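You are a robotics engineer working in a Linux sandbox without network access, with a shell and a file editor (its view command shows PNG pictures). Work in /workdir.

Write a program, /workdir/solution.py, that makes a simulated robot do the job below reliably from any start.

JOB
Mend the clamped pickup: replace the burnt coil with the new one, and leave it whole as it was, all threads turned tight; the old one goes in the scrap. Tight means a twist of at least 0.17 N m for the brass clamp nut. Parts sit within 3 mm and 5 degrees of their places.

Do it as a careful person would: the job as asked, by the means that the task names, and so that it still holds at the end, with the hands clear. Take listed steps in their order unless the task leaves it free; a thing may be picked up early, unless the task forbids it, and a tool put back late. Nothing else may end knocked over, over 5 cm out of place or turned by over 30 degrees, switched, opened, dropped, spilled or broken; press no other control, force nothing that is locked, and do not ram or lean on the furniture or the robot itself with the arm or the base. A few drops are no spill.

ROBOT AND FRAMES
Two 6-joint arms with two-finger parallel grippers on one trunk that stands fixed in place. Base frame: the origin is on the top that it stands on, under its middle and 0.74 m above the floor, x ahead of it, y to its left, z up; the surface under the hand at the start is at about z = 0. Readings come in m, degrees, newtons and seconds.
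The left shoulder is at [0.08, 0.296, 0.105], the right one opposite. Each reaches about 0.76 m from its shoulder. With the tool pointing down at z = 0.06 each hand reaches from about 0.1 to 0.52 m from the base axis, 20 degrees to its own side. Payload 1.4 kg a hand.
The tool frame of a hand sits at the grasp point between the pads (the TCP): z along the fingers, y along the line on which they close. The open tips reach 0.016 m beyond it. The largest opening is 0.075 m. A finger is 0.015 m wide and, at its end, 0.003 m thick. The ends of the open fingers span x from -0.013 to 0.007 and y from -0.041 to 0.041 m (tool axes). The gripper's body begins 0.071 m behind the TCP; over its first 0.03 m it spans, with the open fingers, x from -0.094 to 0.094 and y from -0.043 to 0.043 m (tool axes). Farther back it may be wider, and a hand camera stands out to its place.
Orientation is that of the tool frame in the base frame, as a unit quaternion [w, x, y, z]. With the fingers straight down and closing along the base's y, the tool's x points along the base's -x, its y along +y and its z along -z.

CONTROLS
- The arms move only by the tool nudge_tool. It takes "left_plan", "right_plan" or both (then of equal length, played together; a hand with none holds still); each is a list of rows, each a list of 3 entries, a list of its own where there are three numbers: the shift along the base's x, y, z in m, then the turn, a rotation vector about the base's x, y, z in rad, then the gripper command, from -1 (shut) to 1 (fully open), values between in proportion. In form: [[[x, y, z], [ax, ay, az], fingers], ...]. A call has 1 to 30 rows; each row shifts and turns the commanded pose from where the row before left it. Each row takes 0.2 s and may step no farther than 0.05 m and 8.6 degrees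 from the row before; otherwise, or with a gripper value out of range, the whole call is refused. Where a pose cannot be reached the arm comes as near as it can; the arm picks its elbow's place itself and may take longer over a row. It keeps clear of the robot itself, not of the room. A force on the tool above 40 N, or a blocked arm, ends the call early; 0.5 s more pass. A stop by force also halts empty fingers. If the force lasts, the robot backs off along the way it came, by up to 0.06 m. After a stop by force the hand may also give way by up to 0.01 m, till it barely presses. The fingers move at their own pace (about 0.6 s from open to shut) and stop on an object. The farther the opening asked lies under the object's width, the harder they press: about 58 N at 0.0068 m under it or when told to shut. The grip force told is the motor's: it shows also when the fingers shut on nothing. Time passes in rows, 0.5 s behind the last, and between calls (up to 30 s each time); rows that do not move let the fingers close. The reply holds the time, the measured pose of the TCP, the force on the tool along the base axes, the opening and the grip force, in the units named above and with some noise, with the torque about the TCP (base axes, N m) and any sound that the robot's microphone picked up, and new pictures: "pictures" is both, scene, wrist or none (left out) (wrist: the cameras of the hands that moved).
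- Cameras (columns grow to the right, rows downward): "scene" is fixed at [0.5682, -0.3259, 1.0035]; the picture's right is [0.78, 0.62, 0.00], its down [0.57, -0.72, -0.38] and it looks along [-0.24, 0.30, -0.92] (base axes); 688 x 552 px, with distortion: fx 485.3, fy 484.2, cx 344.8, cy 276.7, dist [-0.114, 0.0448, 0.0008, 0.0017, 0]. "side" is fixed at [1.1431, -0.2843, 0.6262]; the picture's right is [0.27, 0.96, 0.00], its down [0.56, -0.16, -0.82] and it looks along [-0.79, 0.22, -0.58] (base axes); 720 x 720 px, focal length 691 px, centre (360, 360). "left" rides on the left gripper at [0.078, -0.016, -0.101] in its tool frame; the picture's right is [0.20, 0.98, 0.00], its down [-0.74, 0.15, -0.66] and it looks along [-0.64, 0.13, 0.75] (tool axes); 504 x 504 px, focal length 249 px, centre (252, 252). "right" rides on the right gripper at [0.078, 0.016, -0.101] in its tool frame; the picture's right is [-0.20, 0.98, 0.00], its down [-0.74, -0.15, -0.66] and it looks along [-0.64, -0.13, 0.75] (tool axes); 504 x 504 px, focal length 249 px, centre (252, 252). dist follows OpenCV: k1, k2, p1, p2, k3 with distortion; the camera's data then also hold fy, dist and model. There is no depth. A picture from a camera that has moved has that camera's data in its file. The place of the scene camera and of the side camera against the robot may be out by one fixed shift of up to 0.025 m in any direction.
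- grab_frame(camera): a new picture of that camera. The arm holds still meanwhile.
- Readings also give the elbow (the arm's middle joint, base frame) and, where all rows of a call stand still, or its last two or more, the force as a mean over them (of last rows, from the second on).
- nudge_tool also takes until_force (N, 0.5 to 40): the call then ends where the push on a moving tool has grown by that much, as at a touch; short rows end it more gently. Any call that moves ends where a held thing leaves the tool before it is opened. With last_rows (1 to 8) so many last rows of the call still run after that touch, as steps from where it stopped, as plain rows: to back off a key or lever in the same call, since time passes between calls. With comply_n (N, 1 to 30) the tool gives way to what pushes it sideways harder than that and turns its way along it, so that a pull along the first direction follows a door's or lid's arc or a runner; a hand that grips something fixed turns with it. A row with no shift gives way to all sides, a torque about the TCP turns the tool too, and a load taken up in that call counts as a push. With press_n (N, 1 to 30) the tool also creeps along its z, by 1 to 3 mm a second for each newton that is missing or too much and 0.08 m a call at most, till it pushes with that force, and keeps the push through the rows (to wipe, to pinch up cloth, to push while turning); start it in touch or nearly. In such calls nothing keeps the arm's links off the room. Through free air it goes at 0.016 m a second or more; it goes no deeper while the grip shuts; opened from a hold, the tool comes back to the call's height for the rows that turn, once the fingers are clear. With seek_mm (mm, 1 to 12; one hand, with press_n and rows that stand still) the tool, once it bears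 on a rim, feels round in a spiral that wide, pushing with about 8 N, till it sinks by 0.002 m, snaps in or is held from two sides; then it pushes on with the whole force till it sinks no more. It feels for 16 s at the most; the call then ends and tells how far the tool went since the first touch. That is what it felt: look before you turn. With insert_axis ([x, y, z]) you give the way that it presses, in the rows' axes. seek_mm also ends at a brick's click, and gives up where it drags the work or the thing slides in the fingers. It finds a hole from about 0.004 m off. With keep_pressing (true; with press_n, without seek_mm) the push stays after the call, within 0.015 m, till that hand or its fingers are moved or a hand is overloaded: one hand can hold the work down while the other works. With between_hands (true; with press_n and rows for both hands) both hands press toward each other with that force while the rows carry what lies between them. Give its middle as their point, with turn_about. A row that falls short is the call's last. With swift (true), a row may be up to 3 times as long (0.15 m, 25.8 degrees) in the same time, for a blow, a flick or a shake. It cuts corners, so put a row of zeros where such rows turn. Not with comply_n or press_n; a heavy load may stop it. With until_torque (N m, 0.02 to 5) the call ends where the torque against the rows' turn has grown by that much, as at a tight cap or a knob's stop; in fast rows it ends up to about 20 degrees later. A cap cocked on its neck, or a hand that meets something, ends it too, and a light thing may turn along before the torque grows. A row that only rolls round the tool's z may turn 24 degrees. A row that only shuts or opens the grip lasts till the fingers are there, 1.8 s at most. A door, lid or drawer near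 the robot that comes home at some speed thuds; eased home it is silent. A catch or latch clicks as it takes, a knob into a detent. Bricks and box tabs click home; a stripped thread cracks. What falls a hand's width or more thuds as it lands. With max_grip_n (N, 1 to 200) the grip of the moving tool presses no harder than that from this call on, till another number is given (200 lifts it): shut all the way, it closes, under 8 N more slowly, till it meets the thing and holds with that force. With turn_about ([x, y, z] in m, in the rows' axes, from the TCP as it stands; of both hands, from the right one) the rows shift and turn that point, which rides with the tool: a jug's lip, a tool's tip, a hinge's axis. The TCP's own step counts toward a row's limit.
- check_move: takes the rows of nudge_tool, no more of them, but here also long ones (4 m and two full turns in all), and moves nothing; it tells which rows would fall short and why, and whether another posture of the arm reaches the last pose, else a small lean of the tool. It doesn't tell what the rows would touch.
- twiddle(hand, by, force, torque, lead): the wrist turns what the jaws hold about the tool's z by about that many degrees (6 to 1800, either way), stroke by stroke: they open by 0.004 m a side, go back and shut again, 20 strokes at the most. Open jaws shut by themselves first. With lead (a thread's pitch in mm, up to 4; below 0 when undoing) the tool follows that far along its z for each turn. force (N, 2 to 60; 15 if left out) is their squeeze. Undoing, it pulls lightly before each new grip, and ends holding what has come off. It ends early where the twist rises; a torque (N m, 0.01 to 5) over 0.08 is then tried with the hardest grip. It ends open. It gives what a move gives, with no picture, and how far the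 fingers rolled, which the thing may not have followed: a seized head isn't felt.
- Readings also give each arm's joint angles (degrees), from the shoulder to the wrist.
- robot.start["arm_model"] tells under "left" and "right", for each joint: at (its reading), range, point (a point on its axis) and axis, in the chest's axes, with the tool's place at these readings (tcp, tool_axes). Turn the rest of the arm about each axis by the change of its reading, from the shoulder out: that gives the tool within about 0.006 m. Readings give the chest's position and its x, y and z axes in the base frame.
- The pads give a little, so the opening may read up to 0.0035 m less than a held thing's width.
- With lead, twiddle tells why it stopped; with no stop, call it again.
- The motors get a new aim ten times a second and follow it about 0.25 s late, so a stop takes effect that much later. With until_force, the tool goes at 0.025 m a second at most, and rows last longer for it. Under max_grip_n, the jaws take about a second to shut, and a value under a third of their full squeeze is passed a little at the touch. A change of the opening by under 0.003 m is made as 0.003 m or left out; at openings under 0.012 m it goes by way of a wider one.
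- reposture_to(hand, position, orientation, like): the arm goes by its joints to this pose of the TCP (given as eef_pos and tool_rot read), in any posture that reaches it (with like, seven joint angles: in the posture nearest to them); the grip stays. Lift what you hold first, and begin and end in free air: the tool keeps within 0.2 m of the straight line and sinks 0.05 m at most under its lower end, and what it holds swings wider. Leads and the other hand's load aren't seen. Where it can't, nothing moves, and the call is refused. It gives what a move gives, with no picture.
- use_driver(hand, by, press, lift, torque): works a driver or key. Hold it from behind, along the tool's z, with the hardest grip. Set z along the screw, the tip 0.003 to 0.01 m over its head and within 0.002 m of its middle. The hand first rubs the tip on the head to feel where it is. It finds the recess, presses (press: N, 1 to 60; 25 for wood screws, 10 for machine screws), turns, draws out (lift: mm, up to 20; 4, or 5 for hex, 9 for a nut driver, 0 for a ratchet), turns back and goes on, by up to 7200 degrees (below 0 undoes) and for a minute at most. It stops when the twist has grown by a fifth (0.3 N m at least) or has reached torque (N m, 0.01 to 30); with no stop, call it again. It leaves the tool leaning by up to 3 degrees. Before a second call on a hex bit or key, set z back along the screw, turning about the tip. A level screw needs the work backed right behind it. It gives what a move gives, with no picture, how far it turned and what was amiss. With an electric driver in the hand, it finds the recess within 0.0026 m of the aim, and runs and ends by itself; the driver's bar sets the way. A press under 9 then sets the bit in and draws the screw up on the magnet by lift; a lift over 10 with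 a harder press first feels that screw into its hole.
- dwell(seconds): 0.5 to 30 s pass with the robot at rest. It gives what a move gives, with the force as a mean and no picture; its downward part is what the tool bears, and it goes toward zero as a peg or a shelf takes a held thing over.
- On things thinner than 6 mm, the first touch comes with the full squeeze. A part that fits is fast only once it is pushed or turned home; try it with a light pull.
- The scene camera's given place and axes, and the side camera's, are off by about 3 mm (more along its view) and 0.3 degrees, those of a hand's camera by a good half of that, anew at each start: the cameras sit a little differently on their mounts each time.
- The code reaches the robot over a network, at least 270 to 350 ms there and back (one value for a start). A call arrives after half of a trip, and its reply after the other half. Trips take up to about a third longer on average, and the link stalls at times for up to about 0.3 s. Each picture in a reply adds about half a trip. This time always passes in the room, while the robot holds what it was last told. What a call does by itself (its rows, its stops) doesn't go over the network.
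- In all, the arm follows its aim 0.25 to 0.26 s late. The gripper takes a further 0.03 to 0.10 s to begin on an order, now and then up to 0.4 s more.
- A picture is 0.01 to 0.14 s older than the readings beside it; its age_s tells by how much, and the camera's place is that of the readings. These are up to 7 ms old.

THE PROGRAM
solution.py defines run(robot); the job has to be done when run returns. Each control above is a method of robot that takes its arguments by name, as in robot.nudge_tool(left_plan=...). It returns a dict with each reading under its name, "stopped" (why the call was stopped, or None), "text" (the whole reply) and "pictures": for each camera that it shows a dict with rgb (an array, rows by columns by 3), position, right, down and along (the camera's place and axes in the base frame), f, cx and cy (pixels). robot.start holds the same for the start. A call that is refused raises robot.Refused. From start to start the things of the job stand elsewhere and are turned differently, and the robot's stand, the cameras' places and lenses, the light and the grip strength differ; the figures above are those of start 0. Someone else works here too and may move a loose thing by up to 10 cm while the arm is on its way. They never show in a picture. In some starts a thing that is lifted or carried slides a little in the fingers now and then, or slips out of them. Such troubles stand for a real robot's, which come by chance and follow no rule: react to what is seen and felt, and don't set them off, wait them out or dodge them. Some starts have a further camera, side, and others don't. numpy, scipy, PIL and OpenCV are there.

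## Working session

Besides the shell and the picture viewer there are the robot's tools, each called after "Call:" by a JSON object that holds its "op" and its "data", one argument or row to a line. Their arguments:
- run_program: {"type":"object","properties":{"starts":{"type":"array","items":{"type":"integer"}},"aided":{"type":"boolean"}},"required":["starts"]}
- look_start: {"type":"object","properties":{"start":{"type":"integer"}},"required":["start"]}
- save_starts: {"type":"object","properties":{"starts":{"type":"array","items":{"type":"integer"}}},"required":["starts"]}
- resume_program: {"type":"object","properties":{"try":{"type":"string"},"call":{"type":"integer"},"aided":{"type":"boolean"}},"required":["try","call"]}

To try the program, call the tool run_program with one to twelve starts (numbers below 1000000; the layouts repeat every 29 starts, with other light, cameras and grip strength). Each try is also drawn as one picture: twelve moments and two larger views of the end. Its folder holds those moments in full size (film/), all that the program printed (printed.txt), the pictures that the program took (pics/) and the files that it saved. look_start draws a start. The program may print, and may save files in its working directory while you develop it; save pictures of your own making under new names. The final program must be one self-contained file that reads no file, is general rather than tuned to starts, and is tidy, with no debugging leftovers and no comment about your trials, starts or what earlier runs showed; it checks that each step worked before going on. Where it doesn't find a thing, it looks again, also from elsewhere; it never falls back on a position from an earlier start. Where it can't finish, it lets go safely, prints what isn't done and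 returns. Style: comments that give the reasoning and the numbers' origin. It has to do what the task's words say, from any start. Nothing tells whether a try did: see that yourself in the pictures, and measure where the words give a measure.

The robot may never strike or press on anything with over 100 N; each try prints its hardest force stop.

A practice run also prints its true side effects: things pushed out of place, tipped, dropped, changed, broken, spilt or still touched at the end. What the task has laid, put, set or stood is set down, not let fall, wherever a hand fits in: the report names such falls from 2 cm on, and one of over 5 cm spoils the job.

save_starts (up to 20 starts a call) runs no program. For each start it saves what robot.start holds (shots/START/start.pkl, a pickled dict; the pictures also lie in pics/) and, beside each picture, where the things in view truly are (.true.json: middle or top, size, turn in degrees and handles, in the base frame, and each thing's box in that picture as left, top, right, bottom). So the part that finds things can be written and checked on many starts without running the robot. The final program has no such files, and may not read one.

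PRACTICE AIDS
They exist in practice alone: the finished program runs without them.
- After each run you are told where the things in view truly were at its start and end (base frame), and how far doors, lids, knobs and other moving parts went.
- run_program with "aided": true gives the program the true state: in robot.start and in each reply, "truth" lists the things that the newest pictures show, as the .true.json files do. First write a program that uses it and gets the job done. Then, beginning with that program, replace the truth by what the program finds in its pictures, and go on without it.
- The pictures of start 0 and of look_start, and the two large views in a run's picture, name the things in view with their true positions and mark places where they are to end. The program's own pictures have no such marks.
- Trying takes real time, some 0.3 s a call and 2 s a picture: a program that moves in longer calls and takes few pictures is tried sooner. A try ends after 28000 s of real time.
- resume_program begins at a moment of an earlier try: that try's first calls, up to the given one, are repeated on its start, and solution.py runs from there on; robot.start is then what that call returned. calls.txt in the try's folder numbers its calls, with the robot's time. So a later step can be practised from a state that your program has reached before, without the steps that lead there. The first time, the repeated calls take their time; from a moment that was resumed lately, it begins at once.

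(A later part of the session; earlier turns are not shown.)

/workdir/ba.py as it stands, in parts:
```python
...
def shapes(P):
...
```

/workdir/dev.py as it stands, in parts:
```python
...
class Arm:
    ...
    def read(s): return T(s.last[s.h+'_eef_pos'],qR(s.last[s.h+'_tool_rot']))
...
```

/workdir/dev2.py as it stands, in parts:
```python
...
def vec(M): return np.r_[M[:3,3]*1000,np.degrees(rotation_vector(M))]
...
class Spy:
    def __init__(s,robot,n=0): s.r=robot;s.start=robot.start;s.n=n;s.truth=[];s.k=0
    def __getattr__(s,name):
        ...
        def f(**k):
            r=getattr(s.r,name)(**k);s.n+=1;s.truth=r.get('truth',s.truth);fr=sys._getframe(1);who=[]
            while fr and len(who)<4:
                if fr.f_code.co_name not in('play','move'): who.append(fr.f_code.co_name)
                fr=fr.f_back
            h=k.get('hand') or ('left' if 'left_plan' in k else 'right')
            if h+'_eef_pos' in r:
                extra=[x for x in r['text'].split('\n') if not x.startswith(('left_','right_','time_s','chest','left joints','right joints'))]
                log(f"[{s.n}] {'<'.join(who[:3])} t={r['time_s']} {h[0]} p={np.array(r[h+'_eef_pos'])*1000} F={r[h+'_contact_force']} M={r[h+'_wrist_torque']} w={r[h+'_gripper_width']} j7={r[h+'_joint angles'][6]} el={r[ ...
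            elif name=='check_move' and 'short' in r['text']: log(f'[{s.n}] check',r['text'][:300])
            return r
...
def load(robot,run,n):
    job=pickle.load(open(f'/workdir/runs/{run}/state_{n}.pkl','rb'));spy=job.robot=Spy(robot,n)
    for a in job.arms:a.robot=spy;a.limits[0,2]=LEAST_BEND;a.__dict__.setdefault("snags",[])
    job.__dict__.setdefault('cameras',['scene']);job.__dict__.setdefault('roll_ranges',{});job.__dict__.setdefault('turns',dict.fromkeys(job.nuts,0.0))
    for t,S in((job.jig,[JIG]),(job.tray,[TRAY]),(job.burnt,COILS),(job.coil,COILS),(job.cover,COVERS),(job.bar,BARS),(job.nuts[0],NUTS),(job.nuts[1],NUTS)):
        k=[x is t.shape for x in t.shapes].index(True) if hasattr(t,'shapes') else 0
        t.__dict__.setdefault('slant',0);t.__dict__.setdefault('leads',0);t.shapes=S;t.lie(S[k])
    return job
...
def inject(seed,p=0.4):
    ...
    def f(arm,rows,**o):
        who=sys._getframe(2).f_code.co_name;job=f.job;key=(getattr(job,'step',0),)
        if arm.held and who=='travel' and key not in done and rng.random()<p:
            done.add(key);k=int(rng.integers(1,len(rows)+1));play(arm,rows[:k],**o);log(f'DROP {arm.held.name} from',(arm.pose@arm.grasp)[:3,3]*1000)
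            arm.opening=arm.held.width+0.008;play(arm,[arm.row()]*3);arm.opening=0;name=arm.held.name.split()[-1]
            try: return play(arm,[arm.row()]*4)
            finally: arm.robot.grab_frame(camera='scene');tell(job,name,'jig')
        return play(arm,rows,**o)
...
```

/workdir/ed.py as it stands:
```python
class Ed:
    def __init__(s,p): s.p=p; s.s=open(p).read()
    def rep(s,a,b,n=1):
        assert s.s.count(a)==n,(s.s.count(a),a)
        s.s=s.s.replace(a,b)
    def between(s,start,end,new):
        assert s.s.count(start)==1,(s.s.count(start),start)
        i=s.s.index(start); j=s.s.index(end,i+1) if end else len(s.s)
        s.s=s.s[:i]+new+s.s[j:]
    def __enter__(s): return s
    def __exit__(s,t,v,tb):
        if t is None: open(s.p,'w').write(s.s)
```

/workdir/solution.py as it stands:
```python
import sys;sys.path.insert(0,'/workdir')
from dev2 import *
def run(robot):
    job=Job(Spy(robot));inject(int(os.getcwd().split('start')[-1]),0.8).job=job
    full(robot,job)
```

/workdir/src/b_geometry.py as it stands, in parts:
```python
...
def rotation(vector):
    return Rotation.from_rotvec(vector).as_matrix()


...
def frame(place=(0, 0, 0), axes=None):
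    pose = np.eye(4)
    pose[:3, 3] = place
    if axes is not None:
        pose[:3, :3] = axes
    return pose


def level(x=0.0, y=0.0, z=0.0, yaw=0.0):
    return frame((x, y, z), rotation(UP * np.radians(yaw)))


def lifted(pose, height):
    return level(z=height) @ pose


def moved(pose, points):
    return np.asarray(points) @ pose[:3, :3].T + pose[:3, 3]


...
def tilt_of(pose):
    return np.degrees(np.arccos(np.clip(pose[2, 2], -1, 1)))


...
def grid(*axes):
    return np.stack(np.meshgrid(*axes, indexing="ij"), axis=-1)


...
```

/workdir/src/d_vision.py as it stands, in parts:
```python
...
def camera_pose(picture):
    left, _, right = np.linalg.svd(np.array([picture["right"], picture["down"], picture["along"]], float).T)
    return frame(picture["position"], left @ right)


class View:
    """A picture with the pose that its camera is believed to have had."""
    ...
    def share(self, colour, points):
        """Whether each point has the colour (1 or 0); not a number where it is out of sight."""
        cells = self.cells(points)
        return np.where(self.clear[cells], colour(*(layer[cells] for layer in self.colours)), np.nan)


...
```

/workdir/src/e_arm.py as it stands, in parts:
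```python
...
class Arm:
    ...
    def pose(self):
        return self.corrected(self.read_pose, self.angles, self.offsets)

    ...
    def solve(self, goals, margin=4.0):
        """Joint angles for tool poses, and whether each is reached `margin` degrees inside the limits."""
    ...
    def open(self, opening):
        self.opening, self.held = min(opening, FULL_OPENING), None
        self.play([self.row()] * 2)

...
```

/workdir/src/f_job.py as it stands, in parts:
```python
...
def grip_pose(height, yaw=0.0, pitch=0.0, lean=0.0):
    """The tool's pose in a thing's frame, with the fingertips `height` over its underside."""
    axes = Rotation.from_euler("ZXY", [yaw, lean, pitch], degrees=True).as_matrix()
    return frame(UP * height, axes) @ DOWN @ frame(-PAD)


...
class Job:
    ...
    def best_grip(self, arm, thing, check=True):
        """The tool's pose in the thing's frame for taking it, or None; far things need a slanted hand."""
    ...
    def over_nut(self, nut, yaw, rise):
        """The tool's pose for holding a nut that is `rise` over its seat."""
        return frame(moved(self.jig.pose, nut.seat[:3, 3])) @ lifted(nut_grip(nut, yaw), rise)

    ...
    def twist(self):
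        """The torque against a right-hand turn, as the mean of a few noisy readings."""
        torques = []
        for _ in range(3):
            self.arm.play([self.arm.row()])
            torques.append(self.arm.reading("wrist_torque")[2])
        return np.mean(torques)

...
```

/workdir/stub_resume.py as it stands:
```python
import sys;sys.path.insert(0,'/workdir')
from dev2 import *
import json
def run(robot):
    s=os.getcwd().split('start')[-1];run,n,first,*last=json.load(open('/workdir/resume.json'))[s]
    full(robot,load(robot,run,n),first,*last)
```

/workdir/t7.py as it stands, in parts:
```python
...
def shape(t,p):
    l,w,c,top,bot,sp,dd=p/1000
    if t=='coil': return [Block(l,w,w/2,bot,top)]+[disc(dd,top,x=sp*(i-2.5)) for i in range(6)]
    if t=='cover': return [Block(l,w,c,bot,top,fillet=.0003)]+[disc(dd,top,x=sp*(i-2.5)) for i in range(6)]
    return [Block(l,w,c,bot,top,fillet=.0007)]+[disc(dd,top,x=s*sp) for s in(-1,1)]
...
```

```bash
cd /workdir && grep -B3 -A1 "leant on" runs/046_start204/log.txt | cut -c1-420 | head -40; grep -n "leant\|blocked" runs/*/log.txt | grep -v "046_start204\|053_start233" | cut -c1-330 | head -20; ls runs/053_start233/film runs/054_start232/dbg | tail -22
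```

```text
[277] check left hand would fall short: row 2, 3 (row 2: the arm would meet the other arm; short by 0.028 m and 14.0 degrees; no clear posture reaches the last pose from here; it does with the tool turned by [-11.0, 10.0, -2.0] degrees about the base axes)
[278] check left hand would fall short: row 2, 3 (row 2: the arm would meet the other arm; short by 0.008 m and 2.0 degrees; no clear posture reaches the last pose from here; it does with the tool turned by [-8.0, 13.0, -1.0] degrees about the base axes)
[279] check left hand would fall short: row 2, 3 (row 2: the arm would meet the other arm; short by 0.046 m and 32.0 degrees; no clear posture reaches the last pose from here; it does with the tool turned by [-14.0, -4.0, 0.0] degrees about the base axes)
[281] cross<travel<run t=590.2 l p=[  99.9 -154.5   79.8] F=[-2.8, 7.0, -0.9] M=[0.08, 0.01, -0.04] w=0.0226 j7=49.1 el=42.4 left hand out of reach, approached as far as the arm can: row 11 (row 11: the arm would meet the other arm; short by 0.019 m and 0.0 degrees) the left forearm leant on something, up to 7 N
[282] run<<module><_run_code t=592.1 l p=[ 101.2 -155.2   66. ] F=[-1.8, 7.4, -0.3] M=[0.01, 0.0, 0.03] w=0.0226 j7=49.1 el=44.4 the left forearm leant on something, up to 40 N hardest press of base, trunk or arm so far: 45 N stops so far: 1 stopped in row 6 (left hand): the arm was blocked (forearm on the other arm); the commanded pose is now the measured one
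[283] open<let_go<run t=593.6 l p=[ 101.7 -153.    65.8] F=[-0.6, 5.9, -0.2] M=[0.12, 0.05, -0.05] w=0.0465 j7=49.3 el=44.1 the right upper arm leant on something, up to 8 N hardest press of base, trunk or arm so far: 45 N stops so far: 1
[284] let_go<run<<module> t=594.8 l p=[ 101.3 -147.9   75.5] F=[-0.9, 7.7, -1.9] M=[0.21, 0.05, 0.03] w=0.0465 j7=49.2 el=40.1 left hand out of reach, approached as far as the arm can: row 2 (row 2: the arm would meet the other arm; short by 0.007 m and 0.0 degrees) the right upper arm leant on something, up to 7 N hardest press of base, trunk or arm so far: 45 N stops so far: 1
[285] clear_hands<run<<module> t=596.9 l p=[  99.7 -124.   107.2] F=[1.2, -3.7, 1.2] M=[0.02, 0.02, 0.06] w=0.0465 j7=48.7 el=51.8 the left forearm leant on something, up to 6 N hardest press of base, trunk or arm so far: 45 N stops so far: 1
=== LEFT nut [[155, 97, 59], [103, -163, 6]]
--
[334] check left hand would fall short: row 3 (row 3: the arm would meet the other arm; short by 0.032 m and 0.0 degrees; no clear posture reaches the last pose from here; it does with the tool turned by [-7.0, -13.0, 2.0] degrees about the base axes)
[335] check left hand would fall short: row 3 (row 3: the arm would meet the other arm; short by 0.039 m and 0.0 degrees; no clear posture reaches the last pose from here; it does with the tool turned by [-1.0, 15.0, -1.0] degrees about the base axes)
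[336] check left hand would fall short: row 3 (row 3: the arm would meet the other arm; short by 0.039 m and 0.0 degrees; no clear posture reaches the last pose from here; it does with the tool turned by [-8.0, 13.0, 0.0] degrees about the base axes)
[338] cross<travel<clasp t=665.9 l p=[ 107.  -153.9   77.6] F=[-2.0, 5.9, -0.5] M=[0.05, 0.01, 0.0] w=0.0465 j7=48.6 el=41.1 the left forearm leant on something, up to 6 N hardest press of base, trunk or arm so far: 45 N stops so far: 1
   [339] see clamp nut 1.15 at [ 117.  -163.1    3.1] yaw -179.8 tilt 1.8
[340] check left hand would fall short: row 1 (row 1: joint 4 at its end (1 is at the shoulder); short by 0.011 m and 1.0 degrees; another posture of the arm reaches the last pose)
[341] settle<clasp<take t=669.1 l p=[ 109.5 -153.9   70.8] F=[2.0, 3.1, 5.5] M=[0.13, 0.05, -0.03] w=0.0465 j7=49.3 el=42.3 left hand out of reach, approached as far as the arm can: row 2 (row 2: the arm would meet the other arm; short by 0.009 m and 2.0 degrees) the left forearm leant on something, up to 20 N hardest press of base, trunk or arm so far: 45 N stops so far: 1
      MISHAP the left hand was stopped short of its aim
[342] clear_hands<recover<attempt t=671.2 l p=[ 104.  -129.7   95. ] F=[0.9, -3.1, 1.4] M=[-0.04, 0.04, -0.02] w=0.0465 j7=49.3 el=49.9 the left forearm leant on something, up to 17 N hardest press of base, trunk or arm so far: 45 N stops so far: 1
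[343] check left hand would fall short: row 1 (row 1: joint 4 at its end (1 is at the shoulder); short by 0.012 m and 6.0 degrees; another posture of the arm reaches the last pose)
0765_fitted_clampnut.jpg
0765_see_jig.jpg
0774_fitted_clampnut.jpg
0774_see_jig.jpg
0832_fitted_clampnut.jpg
0832_see_jig.jpg
0865_fitted_clampnut.jpg
0865_see_jig.jpg
0878_fitted_clampnut.jpg
0878_see_jig.jpg
0919_fitted_clampnut.jpg
0919_see_jig.jpg
0937_see_burntcoil.jpg
0941_see_burntcoil.jpg
0947_held_burntcoil.jpg
0950_held_burntcoil.jpg
0950_see_scraptray.jpg
0953_held_burntcoil.jpg
0953_see_scraptray.jpg
0956_held_burntcoil.jpg
0956_see_scraptray.jpg
0963_see_scraptray.jpg
```

```bash
cd /workdir && python3 - <<'EOF'
import cv2, numpy as np, glob
fs=sorted(glob.glob('runs/054_start232/dbg/09[56]*tray*'))
t=[cv2.resize(cv2.imread(f),(756,570)) for f in fs]
print(fs)
cv2.imwrite('m232.png',np.vstack([np.hstack(t[:2]),np.hstack(t[2:4])]))
EOF
```

```text
['runs/054_start232/dbg/0950_see_scraptray.jpg', 'runs/054_start232/dbg/0953_see_scraptray.jpg', 'runs/054_start232/dbg/0956_see_scraptray.jpg', 'runs/054_start232/dbg/0963_see_scraptray.jpg']
```

View /workdir/m232.png

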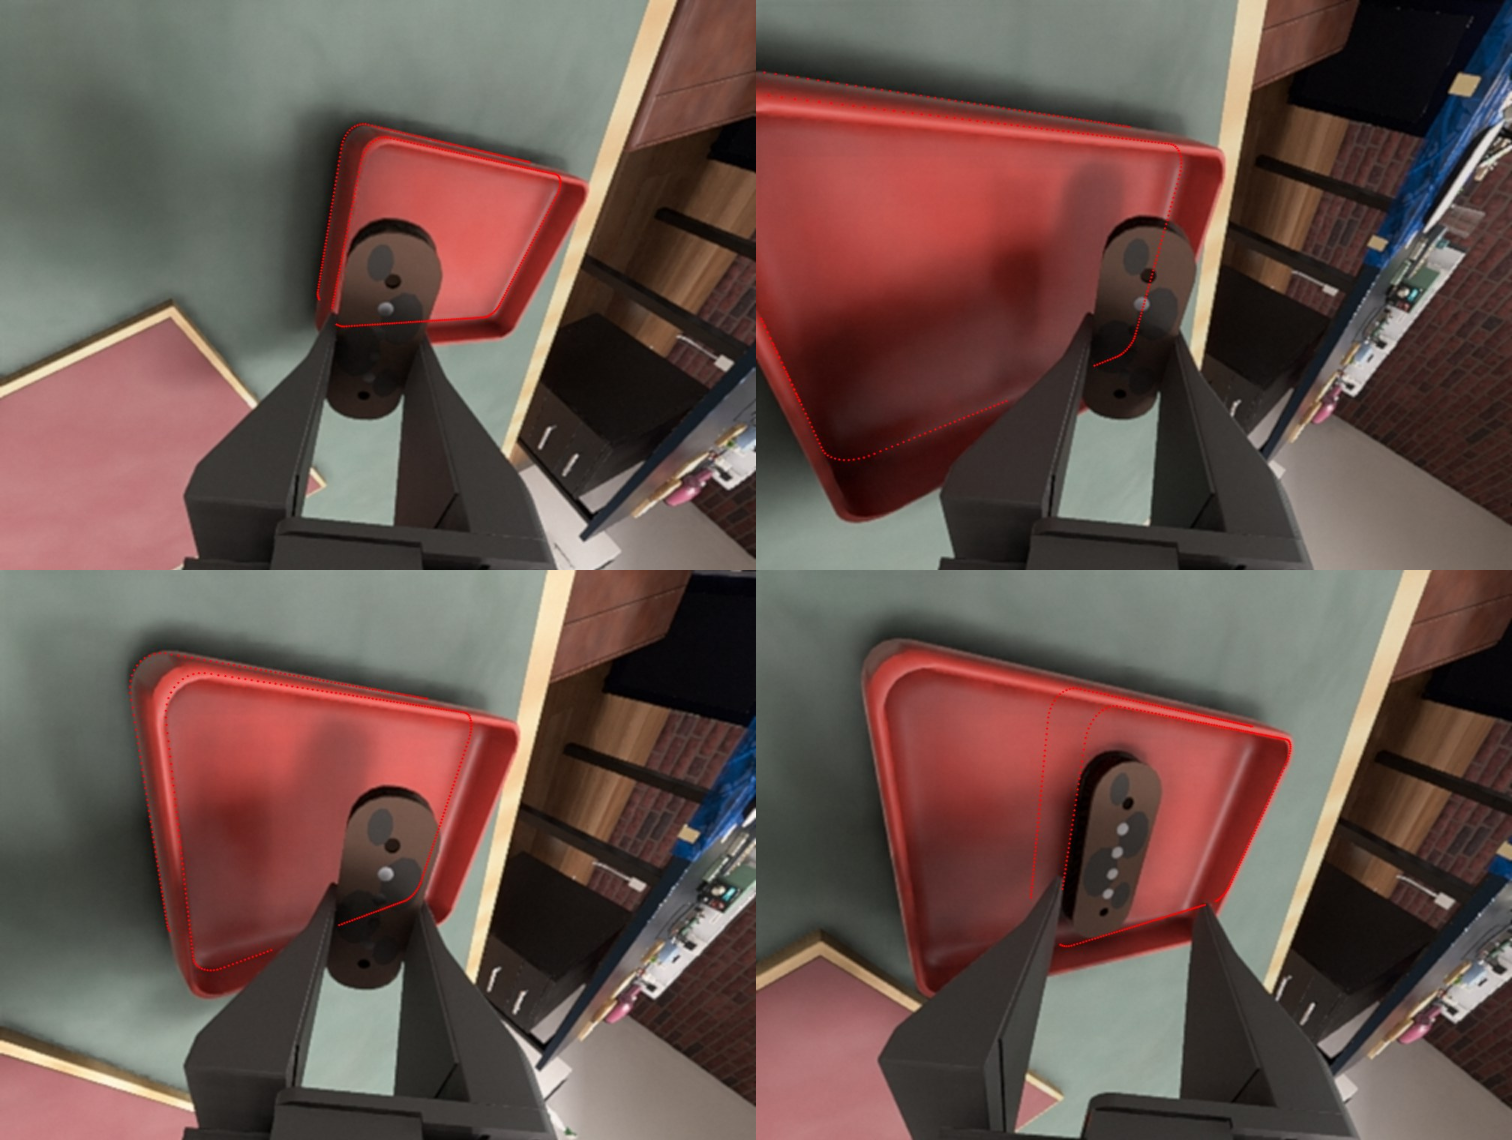

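View /workdir/runs/053_start233/film.png

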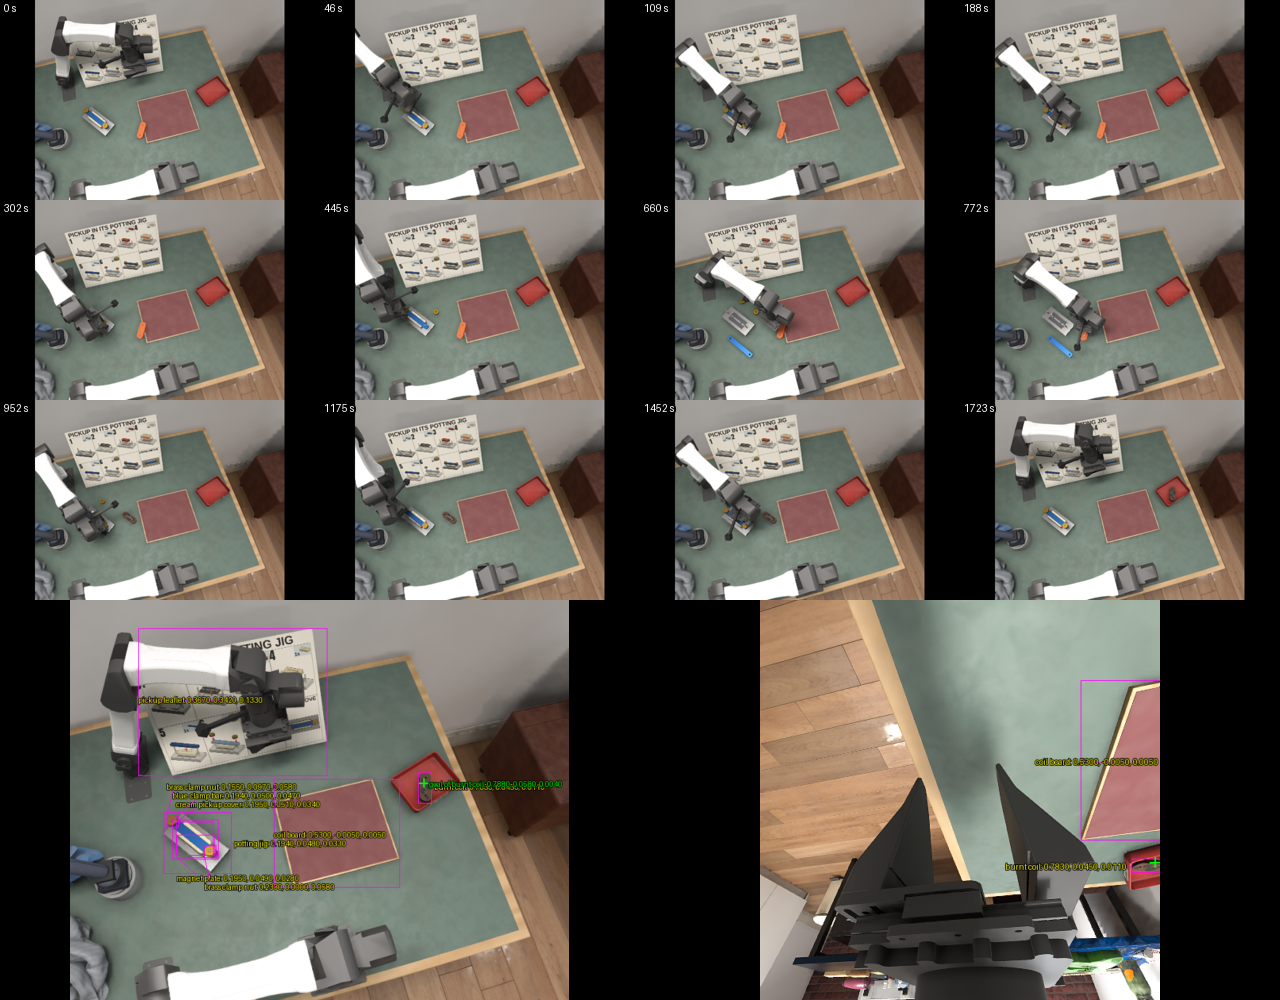

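```bash
cd /workdir && ls runs/053_start233/state_* && cat > lean233.py <<'EOF'
import sys,json;sys.path.insert(0,'/workdir')
from dev2 import *
class R: start=None
import glob
n=sorted(int(f.split('_')[-1][:-4]) for f in glob.glob('runs/053_start233/state_*'))
n=[k for k in n if k<290][-1]
job=load(R(),'053_start233',n);arm=job.arm;arm.is_clear=lambda *a:True
print('pivots',arm.pivots*1000,'rest',arm.rest)
def links(arm,a):
    P=np.eye(4);out=[]
    for axis,pivot,turn in zip(arm.axes,arm.pivots,np.radians(a-arm.rest)):
        out.append(moved(P,pivot));L=frame(axes=rotation(axis*turn));L[:3,3]=pivot-L[:3,:3]@pivot;P=P@L
    return np.array(out+[(P@arm.rest_pose)[:3,3]])
part=job.coil;part.astray=True;part.lie(part.shapes[1])
part.pose=job.jig.pose@inv(level(0.203,0.214,0,-88.5))@twist(np.r_[0.1985,0.1549,0.0539,np.radians([41.4,3,1.7])])
goal=part.pose@job.best_grip(arm,part);print(vec(goal),tilt_of(goal))
for h in (0,0.05):
    a,ok=arm.solve([lifted(goal,h)],0);print(a,ok);print(links(arm,a[0])*1000)
EOF
python3 lean233.py; grep -n "check\|PHANTOM" runs/053_start233/log.txt | head; sed -n 318,323p runs/053_start233/log.txt | cut -c1-200
```

```text
runs/053_start233/state_121.pkl
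runs/053_start233/state_213.pkl
runs/053_start233/state_23.pkl
runs/053_start233/state_232.pkl
runs/053_start233/state_251.pkl
runs/053_start233/state_269.pkl
runs/053_start233/state_359.pkl
runs/053_start233/state_381.pkl
runs/053_start233/state_412.pkl
runs/053_start233/state_519.pkl
runs/053_start233/state_642.pkl
runs/053_start233/state_813.pkl
runs/053_start233/state_837.pkl
pivots [[ 60.  300.   64.2]
 [ 79.5 295.8 105.1]
 [186.8 272.8 345.3]
 [431.8 220.2 374.3]
 [470.4 211.9 300.3]
 [431.8 220.  265. ]] rest [12.1 24.6 72.6 82.9 89.7 11.9]
[162.2 115.4  74.5 131.8  48.   20.9] 138.34259282394845
[[ 92.9 -41.5 155.   36.9 116.8 -54. ]] [ True]
[[ 60.  300.   64.2]
 [ 59.  280.1 105.1]
 [ 67.8 454.8 302.9]
 [ 55.3 206.5 259.9]
 [ 51.7 135.8 215. ]
 [ 68.6 153.8 168.1]
 [158.  122.2  67.6]]
[[ 92.9 -42.5 143.9  49.1 116.8 -54. ]] [ True]
[[ 60.  300.   64.2]
 [ 59.  280.1 105.1]
 [ 67.9 458.3 299.8]
 [ 55.3 206.6 309.9]
 [ 51.8 135.8 265. ]
 [ 68.6 153.8 218.1]
 [158.  122.2 117.6]]
323:PHANTOM
328:[299] check right hand would fall short: row 1 (row 1: joint 4 at its end (1 is at the shoulder); short by 0.01 m and 2.0 degrees; another posture of the arm reaches the last pose)
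329:[300] check right hand would fall short: row 1 (row 1: joint 4 at its end (1 is at the shoulder); short by 0.01 m and 2.0 degrees; another posture of the arm reaches the last pose)
333:[304] check right hand would fall short: row 1 (row 1: joint 4 at its end (1 is at the shoulder); short by 0.01 m and 0.0 degrees; another posture of the arm reaches the last pose)
      MISHAP the new coil slipped out of the fingers
[288] f<open<clear_hands t=687.6 l p=[395.7 -38.5  35.3] F=[1.3, -0.4, 0.1] M=[-0.01, -0.02, 0.0] w=0.0464 j7=-70.4 el=78.2
[289] f<clear_hands<recover t=690.1 l p=[395.8 -38.6  99.4] F=[-1.1, -0.1, -1.9] M=[0.01, -0.03, -0.01] w=0.0464 j7=-70.5 el=65.2
[291] f<cross<travel t=694.3 l p=[195.7  58.5 128.9] F=[0.1, 0.8, -1.6] M=[-0.02, -0.04, -0.05] w=0.0464 j7=9.3 el=90.5
   [292] see jig 0.82 at [204.8  50.7  -0.7] yaw 129.4 tilt 0.1
PHANTOM
```

```bash
cd /workdir && python3 - <<'EOF'
import re,glob,collections
best={}
for f in glob.glob('runs/*/log.txt'):
    run=f.split('/')[1]; 
    if int(run[:3])<29: continue
    s=int(run.split('start')[1])
    els=[(float(m.group(3)),m.group(1),m.group(2)) for m in re.finditer(r"\] (\S+) t=.* p=(\[.*?\]) .* el=([\d.]+)",open(f).read())]
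    if els: best[run]=(s%29,max(els))
for run,(l,e) in sorted(best.items(),key=lambda x:-x[1][1][0])[:40]: print(run,'layout',l,e)
EOF
ls shots/1/pics shots/30/pics
```

```text
030_start64 layout 6 (152.4, 'drag_clear<clasp<take', '[193.1 315.9  32.5]')
048_start204 layout 1 (146.5, 'settle<clasp<take', '[109.3 163.9  18.5]')
033_start140 layout 24 (146.3, 'touch_down<park<take_off', '[210.3 215.7  24. ]')
031_start111 layout 24 (146.1, 'open<let_go<park', '[211.  216.5  24.9]')
029_start101 layout 14 (145.9, 'settle<take<fetch', '[169.8 381.5  17.2]')
029_start99 layout 12 (144.9, 'shut<take<fetch', '[198.1 243.1  18.3]')
029_start97 layout 10 (144.3, 'open<let_go<park', '[ 74.7 159.2  31. ]')
029_start100 layout 13 (142.8, 'shut<take<fetch', '[ 74.2 154.9  18.2]')
031_start110 layout 23 (142.6, 'touch_down<park<take_off', '[210.3 382.4  20.6]')
031_start106 layout 19 (142.6, 'touch_down<park<take_off', '[229.2 315.3  20.8]')
034_start168 layout 23 (142.0, 'shut<grip_nut<run_down', '[186.6 278.1  72.1]')
031_start132 layout 16 (142.0, 'sweep<unscrew<take_off', '[173.1 277.2  75.7]')
034_start165 layout 20 (141.9, 'touch_down<park<take_off', '[202.2 359.2  19.4]')
034_start147 layout 2 (141.8, 'touch_down<park<take_off', '[187.7 200.9  19.9]')
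036_start208 layout 5 (141.7, 'touch_down<park<take_off', '[205.9 218.5  20.6]')
049_start223 layout 20 (141.6, 'touch_down<slip_on<put_on', '[177.5 220.7  46.5]')
034_start190 layout 16 (141.6, 'shut<grip_nut<run_down', '[178.6 296.6  75.4]')
033_start161 layout 16 (141.5, 'touch_down<park<take_off', '[184.5 390.7  18.6]')
029_start91 layout 4 (141.4, 'shut<take<fetch', '[223.1 315.1  18.8]')
033_start139 layout 23 (141.3, 'settle<grip_nut<run_down', '[185.2 277.7  74.5]')
031_start114 layout 27 (141.2, 'settle<clasp<take', '[188.7 395.2  18.1]')
029_start105 layout 18 (141.1, 'shut<take<fetch', '[197.  366.6  19.9]')
029_start96 layout 9 (141.0, 'shut<grip_nut<draw_up', '[182.9 267.   72.9]')
049_start226 layout 23 (141.0, 'shut<grip_nut<run_down', '[190.6 279.3  73.7]')
033_start136 layout 20 (140.8, 'settle<straddle<draw_up', '[178.5 271.4  71.7]')
053_start233 layout 1 (139.8, 'f<cross<travel', '[144.5 111.2 119.3]')
034_start154 layout 9 (139.8, 'sweep<run_down<put_on', '[193.6 269.9  73.1]')
031_start109 layout 22 (139.6, 'touch_down<park<take_off', '[240.6 334.3  19.7]')
046_start204 layout 1 (139.1, 'cross<travel<clasp', '[130.3 233.1  71.4]')
053_start241 layout 9 (139.1, 'f<shut<grip_nut', '[201.1 272.7  73. ]')
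054_start241 layout 9 (138.9, 'f<shut<grip_nut', '[203.4 274.3  72.1]')
033_start125 layout 9 (138.8, 'shut<grip_nut<draw_up', '[202.  273.   74.5]')
031_start112 layout 25 (138.7, 'touch_down<park<take_off', '[165.7 171.2  18.7]')
054_start248 layout 16 (138.6, 'f<shut<grip_nut', '[171.  290.6  74.8]')
045_start204 layout 1 (138.4, 'settle<clasp<take', '[ 134.6 -233.6   30.6]')
049_start222 layout 19 (138.4, 'sweep<run_down<put_on', '[195.9 199.6  76.7]')
049_start224 layout 21 (138.3, 'settle<straddle<draw_up', '[192.6 279.4  68.3]')
049_start228 layout 25 (138.0, 'open<unscrew<take_off', '[201.  238.1  77. ]')
034_start148 layout 3 (137.9, 'touch_down<park<take_off', '[226.9 228.3  20.9]')
049_start227 layout 24 (137.1, 'sweep<unscrew<take_off', '[110.4 140.7  75.1]')
shots/1/pics:
000_left.json
000_left.png
000_left.true.json
000_right.json
000_right.png
000_right.true.json
000_scene.json
000_scene.png
000_scene.true.json
000_side.json
000_side.png
000_side.true.json

shots/30/pics:
000_left.json
000_left.png
000_left.true.json
000_right.json
000_right.png
000_right.true.json
000_scene.json
000_scene.png
000_scene.true.json
000_side.json
000_side.png
000_side.true.json
```

```bash
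cd /workdir && python3 - <<'EOF'
import cv2, numpy as np
a=cv2.imread('shots/1/pics/000_side.png');b=cv2.imread('shots/1/pics/000_scene.png')
b=cv2.resize(b,(int(b.shape[1]*a.shape[0]/b.shape[0]),a.shape[0]))
cv2.imwrite('m1.png',np.hstack([a,b]))
EOF
cat >> lean233.py <<'EOF'
print('other grips')
part.grip=None
for k in range(4):
    goal=part.pose@job.best_grip(arm,part);arm.snags+= [goal]*5
    a,ok=arm.solve([lifted(goal,.05)],0);print(a,ok,tilt_of(goal));print(links(arm,a[0])[2:]*1000)
EOF
python3 lean233.py | sed -n '/other/,$p'; sed -n 150,175p runs/053_start233/log.txt | grep "see jig" | tail -1; ls runs/053_start233/pics | grep png | awk '$0>"300" && $0<"345"' | tr '\n' ' '
```

```text
other grips
[[ 92.9 -42.5 143.9  49.1 116.8 -54. ]] [ True] 138.34259282394845
[[ 67.9 458.3 299.8]
 [ 55.3 206.6 309.9]
 [ 51.8 135.8 265. ]
 [ 68.6 153.8 218.1]
 [158.  122.2 117.6]]
[[ 53.7 -56.1 147.7  49.2  92.8  93.4]] [ True] 138.34259282394845
[[-57.9 460.7 252.3]
 [ 87.9 261.9 305.5]
 [133.7 199.5 273.1]
 [130.2 207.2 220.9]
 [150.8 115.6 119.5]]
[[104.3  -7.2 129.5  69.  138.7 -18.4]] [ True] 128.98557963430994
[[ 63.3 312.9 367.1]
 [  4.2  81.1 287. ]
 [ -1.8  57.5 206.7]
 [ 34.6  92.8 191.5]
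 [152.6 120.3 125.2]]
[[ 16.5 -34.2 144.9  52.7  42.9  54.3]] [ True] 131.67823419858368
[[-63.1 336.5 323.6]
 [177.  265.3 293. ]
 [233.5 248.5 233.4]
 [196.5 232.5 199.1]
 [155.8 119.1 131.4]]
   [150] see jig 0.93 at [205.9  50.9  -0.4] yaw 129.9 tilt 0.3
303_left.png 304_scene.png 307_left.png 311_left.png 312_scene.png 313_side.png 317_left.png 321_left.png 326_left.png 334_left.png 339_scene.png 
```

View /workdir/m1.png

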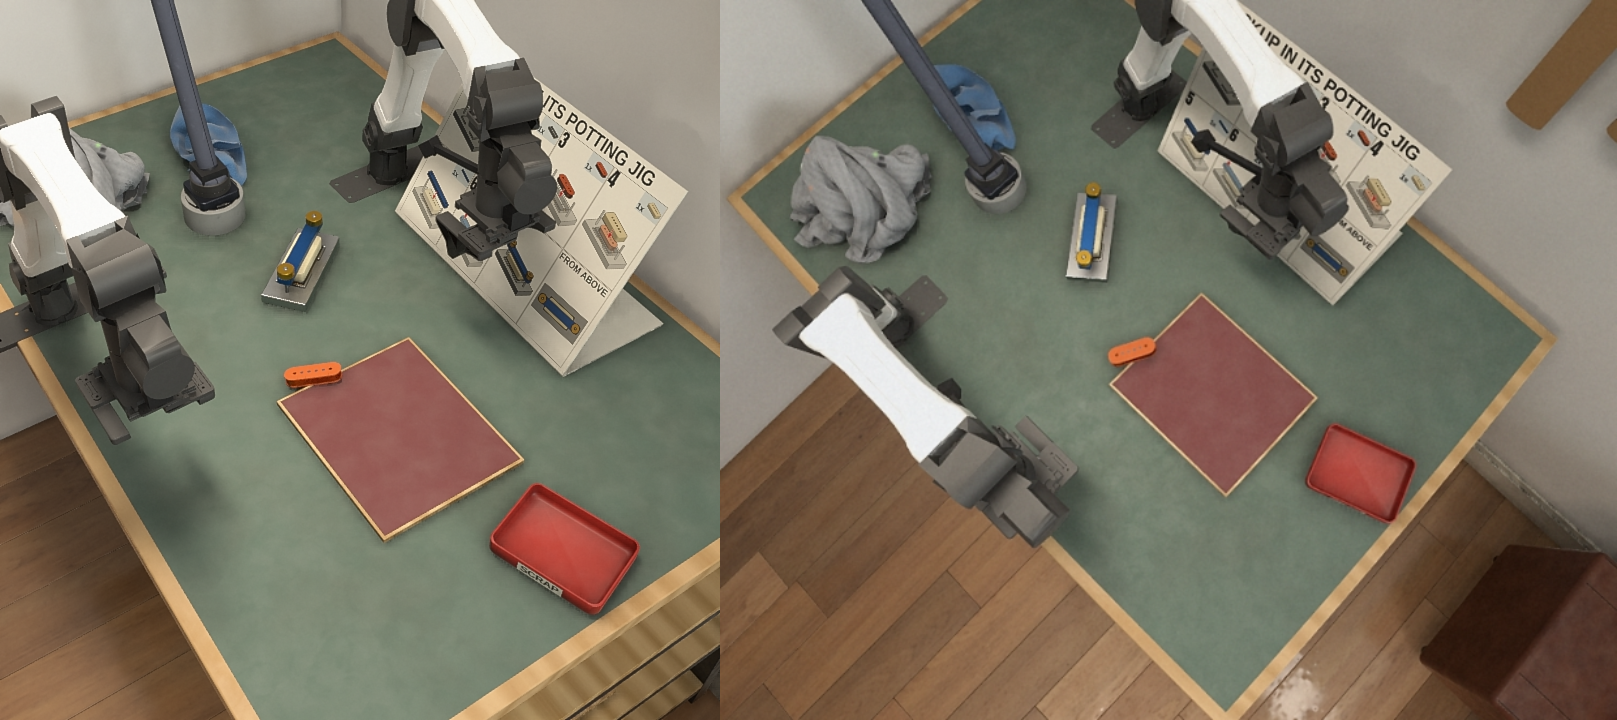

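```bash
cd /workdir && python3 - <<'EOF'
from ed import Ed
with Ed('dev2.py') as e:
    e.rep("s.truth=[];s.k=0","s.truth=[];s.k=0;s.cmd={h:np.array(robot.start[h+'_eef_pos']) for h in('left','right')} if robot.start else {}")
    e.rep("""            if h+'_eef_pos' in r:
""","""            if h+'_eef_pos' in r:
                if name=='nudge_tool': s.cmd[h]=s.cmd[h]+np.sum([x[0] for x in k[h+'_plan']],axis=0)
                if r['stopped'] or 'out of reach' in r['text']: s.cmd[h]=np.array(r[h+'_eef_pos'])
""")
    e.rep("""el={r[h+'_joint angles'][3]}",*extra)""","""el={r[h+'_joint angles'][3]} E={np.array(r[h+'_elbow'])*1000} lead={(s.cmd[h]-r[h+'_eef_pos'])*1000}",*extra)""")
    e.rep("if arm.held and who=='travel'","if arm.held and who=='cross'")
EOF
cat > elbows.py <<'EOF'
import sys,json,glob;sys.path.insert(0,'/workdir')
from dev2 import *
class R: start=None
def elbow(arm,a):
    P=np.eye(4)
    for axis,pivot,turn in list(zip(arm.axes,arm.pivots,np.radians(a-arm.rest)))[:2]:
        L=frame(axes=rotation(axis*turn));L[:3,3]=pivot-L[:3,:3]@pivot;P=P@L
    return moved(P,arm.pivots[2])
seen={}
for d in sorted(glob.glob('runs/0[345]*_start*'))[::-1]:
    s=int(d.split('start')[1]);ns=sorted(int(f.split('_')[-1][:-4]) for f in glob.glob(d+'/state_*'))
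    if s%29 in seen or len(ns)<3: continue
    try: job=load(R(),d.split('/')[1],ns[1])
    except Exception as e: continue
    arm=job.arm;E=[];J=[]
    for nut,(p,lo,hi) in job.roll_ranges.items():
        for rise in (0,0.025):
            a,_=arm.solve([job.over_nut(nut,y,rise) for y in np.linspace(lo,hi,9)]);E+=[elbow(arm,x) for x in a];J+=list(a[:,1])
    a,ok=arm.solve([job.jig.pose@grip_pose(0.11,y) for y in range(0,360,30)]);E2=np.array([elbow(arm,x) for x in a[ok]])
    if not E: continue
    E=np.array(E);seen[s%29]=1
    st=pickle.load(open(f'shots/{s%29}/start.pkl','rb'));pic=st['pictures']['scene'];v=View(pic,camera_pose(pic))
    pts=grid(np.arange(0.1,0.7,0.01),np.arange(0.3,0.95,0.005),0)[:,:,0];m=np.nan_to_num(v.share(mat,pts))
    m=cv2.erode(np.uint8(m),np.ones((3,3)));edge=pts[m>0][:,1].max() if m.any() else 0
    print('layout',s%29,arm.side,'jig',job.jig.pose[:2,3]*1000,'strokes: out %.0f back %.0f j2 %.0f'%(abs(E[:,1]).max()*1000,E[:,0].min()*1000,min(J)),'| overlook out %.0f back %.0f'%(abs(E2[:,1]).max()*1000,E2[:,0].min()*1000),'| mat to y=%.0f'%(edge*1000))
EOF
python3 elbows.py | sort -k2 -n; echo '{"232":["054_start232",929,12]}' > resume.json; cp stub_resume.py solution.py
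```

```text
layout 0 right jig [ 119.3 -136.7] strokes: out 392 back -25 j2 -28 | overlook out 395 back 11 | mat to y=465
layout 1 left jig [205.6  51.3] strokes: out 334 back 39 j2 -12 | overlook out 279 back 69 | mat to y=465
layout 2 left jig [290.8 218.7] strokes: out 312 back 44 j2 -8 | overlook out 306 back 41 | mat to y=820
layout 3 left jig [253.3 352. ] strokes: out 324 back -25 j2 -24 | overlook out 298 back 3 | mat to y=785
layout 5 left jig [195.3 111.8] strokes: out 382 back 5 j2 -23 | overlook out 337 back 33 | mat to y=740
layout 7 right jig [ 184.2 -118.9] strokes: out 398 back -11 j2 -28 | overlook out 337 back 32 | mat to y=455
layout 8 right jig [ 179.2 -134. ] strokes: out 379 back 19 j2 -22 | overlook out 358 back 28 | mat to y=450
layout 9 left jig [193.  206.5] strokes: out 342 back -9 j2 -20 | overlook out 370 back -29 | mat to y=740
layout 13 left jig [240.5 123.6] strokes: out 304 back 54 j2 -6 | overlook out 312 back 51 | mat to y=765
layout 16 left jig [216.6 246.1] strokes: out 322 back 23 j2 -13 | overlook out 353 back -50 | mat to y=715
layout 17 right jig [ 259.9 -178. ] strokes: out 347 back 14 j2 -17 | overlook out 310 back 34 | mat to y=410
layout 18 left jig [251.8 269.9] strokes: out 348 back -13 j2 -21 | overlook out 324 back -2 | mat to y=775
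layout 19 left jig [202.8 154.6] strokes: out 387 back -46 j2 -30 | overlook out 355 back 2 | mat to y=635
layout 20 left jig [182.5 210.8] strokes: out 355 back 11 j2 -18 | overlook out 365 back -14 | mat to y=870
layout 21 left jig [213.7 214.6] strokes: out 347 back -38 j2 -27 | overlook out 354 back -5 | mat to y=800
layout 22 left jig [238.1 192.1] strokes: out 330 back -8 j2 -20 | overlook out 330 back 8 | mat to y=745
layout 23 left jig [160.4 206.1] strokes: out 367 back 7 j2 -21 | overlook out 399 back -48 | mat to y=535
layout 24 left jig [164.3 141.8] strokes: out 408 back 4 j2 -29 | overlook out 364 back 5 | mat to y=665
layout 25 left jig [228. 298.] strokes: out 320 back -53 j2 -30 | overlook out 323 back -34 | mat to y=760
layout 26 left jig [245.1 247.2] strokes: out 330 back -12 j2 -21 | overlook out 331 back -4 | mat to y=855
```

Call:
{"op": "resume_program", "data": {
  "try": "054_start232",
  "call": 929,
  "aided": true
}}

```text
start 232: the program ran to its end; ended at 1840 s after 37 calls; force stops 0; side effects: none; picture: runs/055_start232/film.png
truly, at the start (base frame, m): potting jig middle [0.134, -0.131, 0.033], turned -43.0 degrees; magnet plate middle [0.134, -0.131, 0.028], turned -43.0 degrees; new coil middle [0.553, -0.064, 0.016], turned 44.0 degrees; cream pickup cover middle [0.134, -0.131, 0.034], turned -43.0 degrees; blue clamp bar middle [0.134, -0.131, 0.048], turned -43.0 degrees; brass clamp nut middle [0.089, -0.089, 0.059], turned -43.0 degrees; brass clamp nut middle [0.18, -0.173, 0.059], turned -43.0 degrees; scrap top [0.713, 0.106, 0.004], turned -20.0 degrees; pickup leaflet middle [0.382, 0.344, 0.133], turned -3.0 degrees; coil board middle [0.454, -0.003, 0.005], turned 9.0 degrees;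 scrap tray middle [0.713, 0.106, 0.013], turned -20.0 degrees
truly, at the end (base frame, m): potting jig middle [0.134, -0.131, 0.033], turned -44.0 degrees; magnet plate middle [0.134, -0.131, 0.028], turned -44.0 degrees; new coil middle [0.134, -0.13, 0.031], turned 136.0 degrees; cream pickup cover middle [0.135, -0.13, 0.034], turned -44.0 degrees; blue clamp bar middle [0.135, -0.131, 0.047], turned -44.0 degrees; brass clamp nut middle [0.09, -0.088, 0.058], turned -102.0 degrees; brass clamp nut middle [0.179, -0.174, 0.058], turned -29.0 degrees; burnt coil middle [0.679, 0.114, 0.011], turned -112.0 degrees; scrap top [0.68, 0.118, 0.004], turned -21.0 degrees; pickup leaflet middle [0.382, 0.344, 0.133], turned -3.0 degrees; coil board middle [0.455, -0.003, 0.005], turned 9.0 degrees; scrap tray middle [0.68, 0.118, 0.013], turned -21.0 degrees
done
```

```bash
cd /workdir && cut -c1-260 runs/055_start232/log.txt | sed 's/ M=\[[^]]*\]//' | tail -32
```

```text
   [937] see burnt coil 1.04 at [293.4 -54.1   2.5] yaw 92.8 tilt 2.8
[939] settle<clasp<take t=1787.6 l p=[292.4 -52.5  41.3] F=[0.3, -0.3, 0.4] w=0.0519 j7=-28.2 el=65.4 E=[160.  130.1 300. ] lead=[ 0.8  0.4 -1.4]
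[940] settle<clasp<take t=1788.8 l p=[293.2 -50.4  36.7] F=[2.4, -3.9, 0.2] w=0.0519 j7=-28.2 el=66.7 E=[161.  131.1 300.8] lead=[ 0.6 -0.5  1.7]
[941] settle<clasp<take t=1790.1 l p=[293.6 -51.6  38.9] F=[-1.1, 1.8, -2.6] w=0.0519 j7=-28.1 el=66.1 E=[161.  131.1 300.8] lead=[-0.  -0.2  2.5]
   [942] see burnt coil 1.03 at [292.3 -54.1   1.8] yaw 92.9 tilt 3.7
[943] settle<clasp<take t=1792.2 l p=[292.  -50.1  20.7] F=[0.7, -2.5, 0.7] w=0.0519 j7=-28.0 el=71.5 E=[161.  134.1 303. ] lead=[-0.1 -1.   1.4]
[944] settle<clasp<take t=1793.4 l p=[291.7 -50.3  20.4] F=[-1.6, 4.2, -0.7] w=0.0519 j7=-28.1 el=71.2 E=[161.2 132.9 303.1] lead=[ 0.2 -1.7  0.6]
[945] shut<clasp<take t=1795.7 l p=[292.1 -52.3  21.2] F=[1.9, -4.5, 3.8] w=0.0293 j7=-28.0 el=71.3 E=[159.9 134.2 303. ] lead=[-0.2  0.3 -0.2]
[946] lift<take<fetch t=1797.5 l p=[292.4 -53.6  35.2] F=[1.3, -2.0, -0.9] w=0.0293 j7=-28.0 el=68.9 E=[159.8 135.2 305. ] lead=[-0.4  0.3  3.4]
   [947] held burnt coil 0.78 at [292.1 -55.1  16.1] yaw 92.8 tilt 4.4
[949] cross<travel<scrap t=1804.9 l p=[632.5 131.2 103.6] F=[1.6, -0.9, 0.6] w=0.0293 j7=-85.5 el=35.9 E=[280. 215. 257.] lead=[ 2.2 -0.3  2.6]
   [950] held burnt coil 0.76 at [640.9 128.6  86.6] yaw 73.6 tilt 29.5
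   [950] see scrap tray 0.90 at [736.1  87.8 -17.5] yaw 160.9 tilt 2.8
[952] cross<travel<scrap t=1810.2 l p=[722.8  92.   65.4] F=[2.0, -0.5, 1.1] w=0.0293 j7=-87.2 el=37.6 E=[301.1 203.1 215.1] lead=[ 1.9 -0.2  2.2]
   [953] held burnt coil 0.75 at [738.1  86.8  51.1] yaw 71.1 tilt 50.5
   [953] see scrap tray 0.81 at [719.8  92.7 -12.4] yaw 160.9 tilt 5.2
[955] cross<travel<scrap t=1815.6 l p=[692.2 103.3  73.7] F=[-7.3, 3.9, -2.2] w=0.0293 j7=-86.8 el=33.7 E=[296.8 204.9 224. ] lead=[-0.2 -0.5 -0.9]
   [956] held burnt coil 0.78 at [705.2  98.9  57. ] yaw 71.2 tilt 41.4
   [956] see scrap tray 0.72 at [722.6  93.5  -7.7] yaw 160.3 tilt 0.2
[957] settle<scrap<attempt t=1817.5 l p=[692.6 103.5  58.9] F=[-5.9, 2.1, -2.6] w=0.0293 j7=-86.9 el=30.9 E=[301.9 204.  213. ] lead=[0.3 0.2 0.5]
[958] touch_down<scrap<attempt t=1820.4 l p=[699.2 103.7  41.4] F=[-7.5, 3.1, 2.7] w=0.0293 j7=-87.7 el=40.1 E=[299.1 206.  220.8] lead=[-5.8  0.6 -8.5]
[959] touch_down<scrap<attempt t=1822.3 l p=[699.2 102.6  40.4] F=[-7.2, 1.9, 4.7] w=0.0293 j7=-87.6 el=40.2 E=[299.1 206.  220.8] lead=[-11.9   2.1 -16.6]
[960] touch_down<scrap<attempt t=1824.1 l p=[698.8 102.8  39.5] F=[2.2, -1.8, 8.5] w=0.0293 j7=-87.6 el=41.5 E=[298.  206.1 223. ] lead=[-17.6   3.4 -23.8]
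[961] open<let_go<scrap t=1825.6 l p=[702.8 100.6  44.8] F=[2.8, -1.2, 10.3] w=0.0519 j7=-88.0 el=40.2 E=[299.  205.  220.9] lead=[-21.6   5.6 -29.1]
[962] let_go<scrap<attempt t=1827.9 l p=[661.1 114.8  77.2] F=[-4.4, 1.9, 0.1] w=0.0523 j7=-87.3 el=47.4 E=[277. 214. 260.] lead=[-2.8 -1.3 -1. ]
   [963] see scrap tray 0.94 at [682.2 111.9  13.8] yaw 159.5 tilt 1.1
      area 0.7808388157894737
      truth potting jig [0.134, -0.131, 0.033] -44.0 0 [0.16, 0.07, 0.066]
=== state 963 12 scrapping the burnt coil
[964] clear_hands<withdraw<full t=1831.3 l p=[661.1 114.1 105.9] F=[-2.6, 1.3, -0.7] w=0.0523 j7=-87.2 el=38.7 E=[280.1 211.7 255. ] lead=[-2.8 -0.6 -1.9]
[965] cross<go_home<withdraw t=1837.3 l p=[231.6 262.4 198.2] F=[0.6, -1.0, 0.1] w=0.0523 j7=-0.2 el=109.0 E=[-44.1 321.9 336.9] lead=[-2.4  0.   0.1]
[966] cross<go_home<withdraw t=1840.1 l p=[388.6 219.1 122.7] F=[-2.6, 1.8, -0.8] w=0.0523 j7=11.8 el=75.8 E=[185.1 273.  346.1] lead=[-1.8  0.1 -0.1]
```

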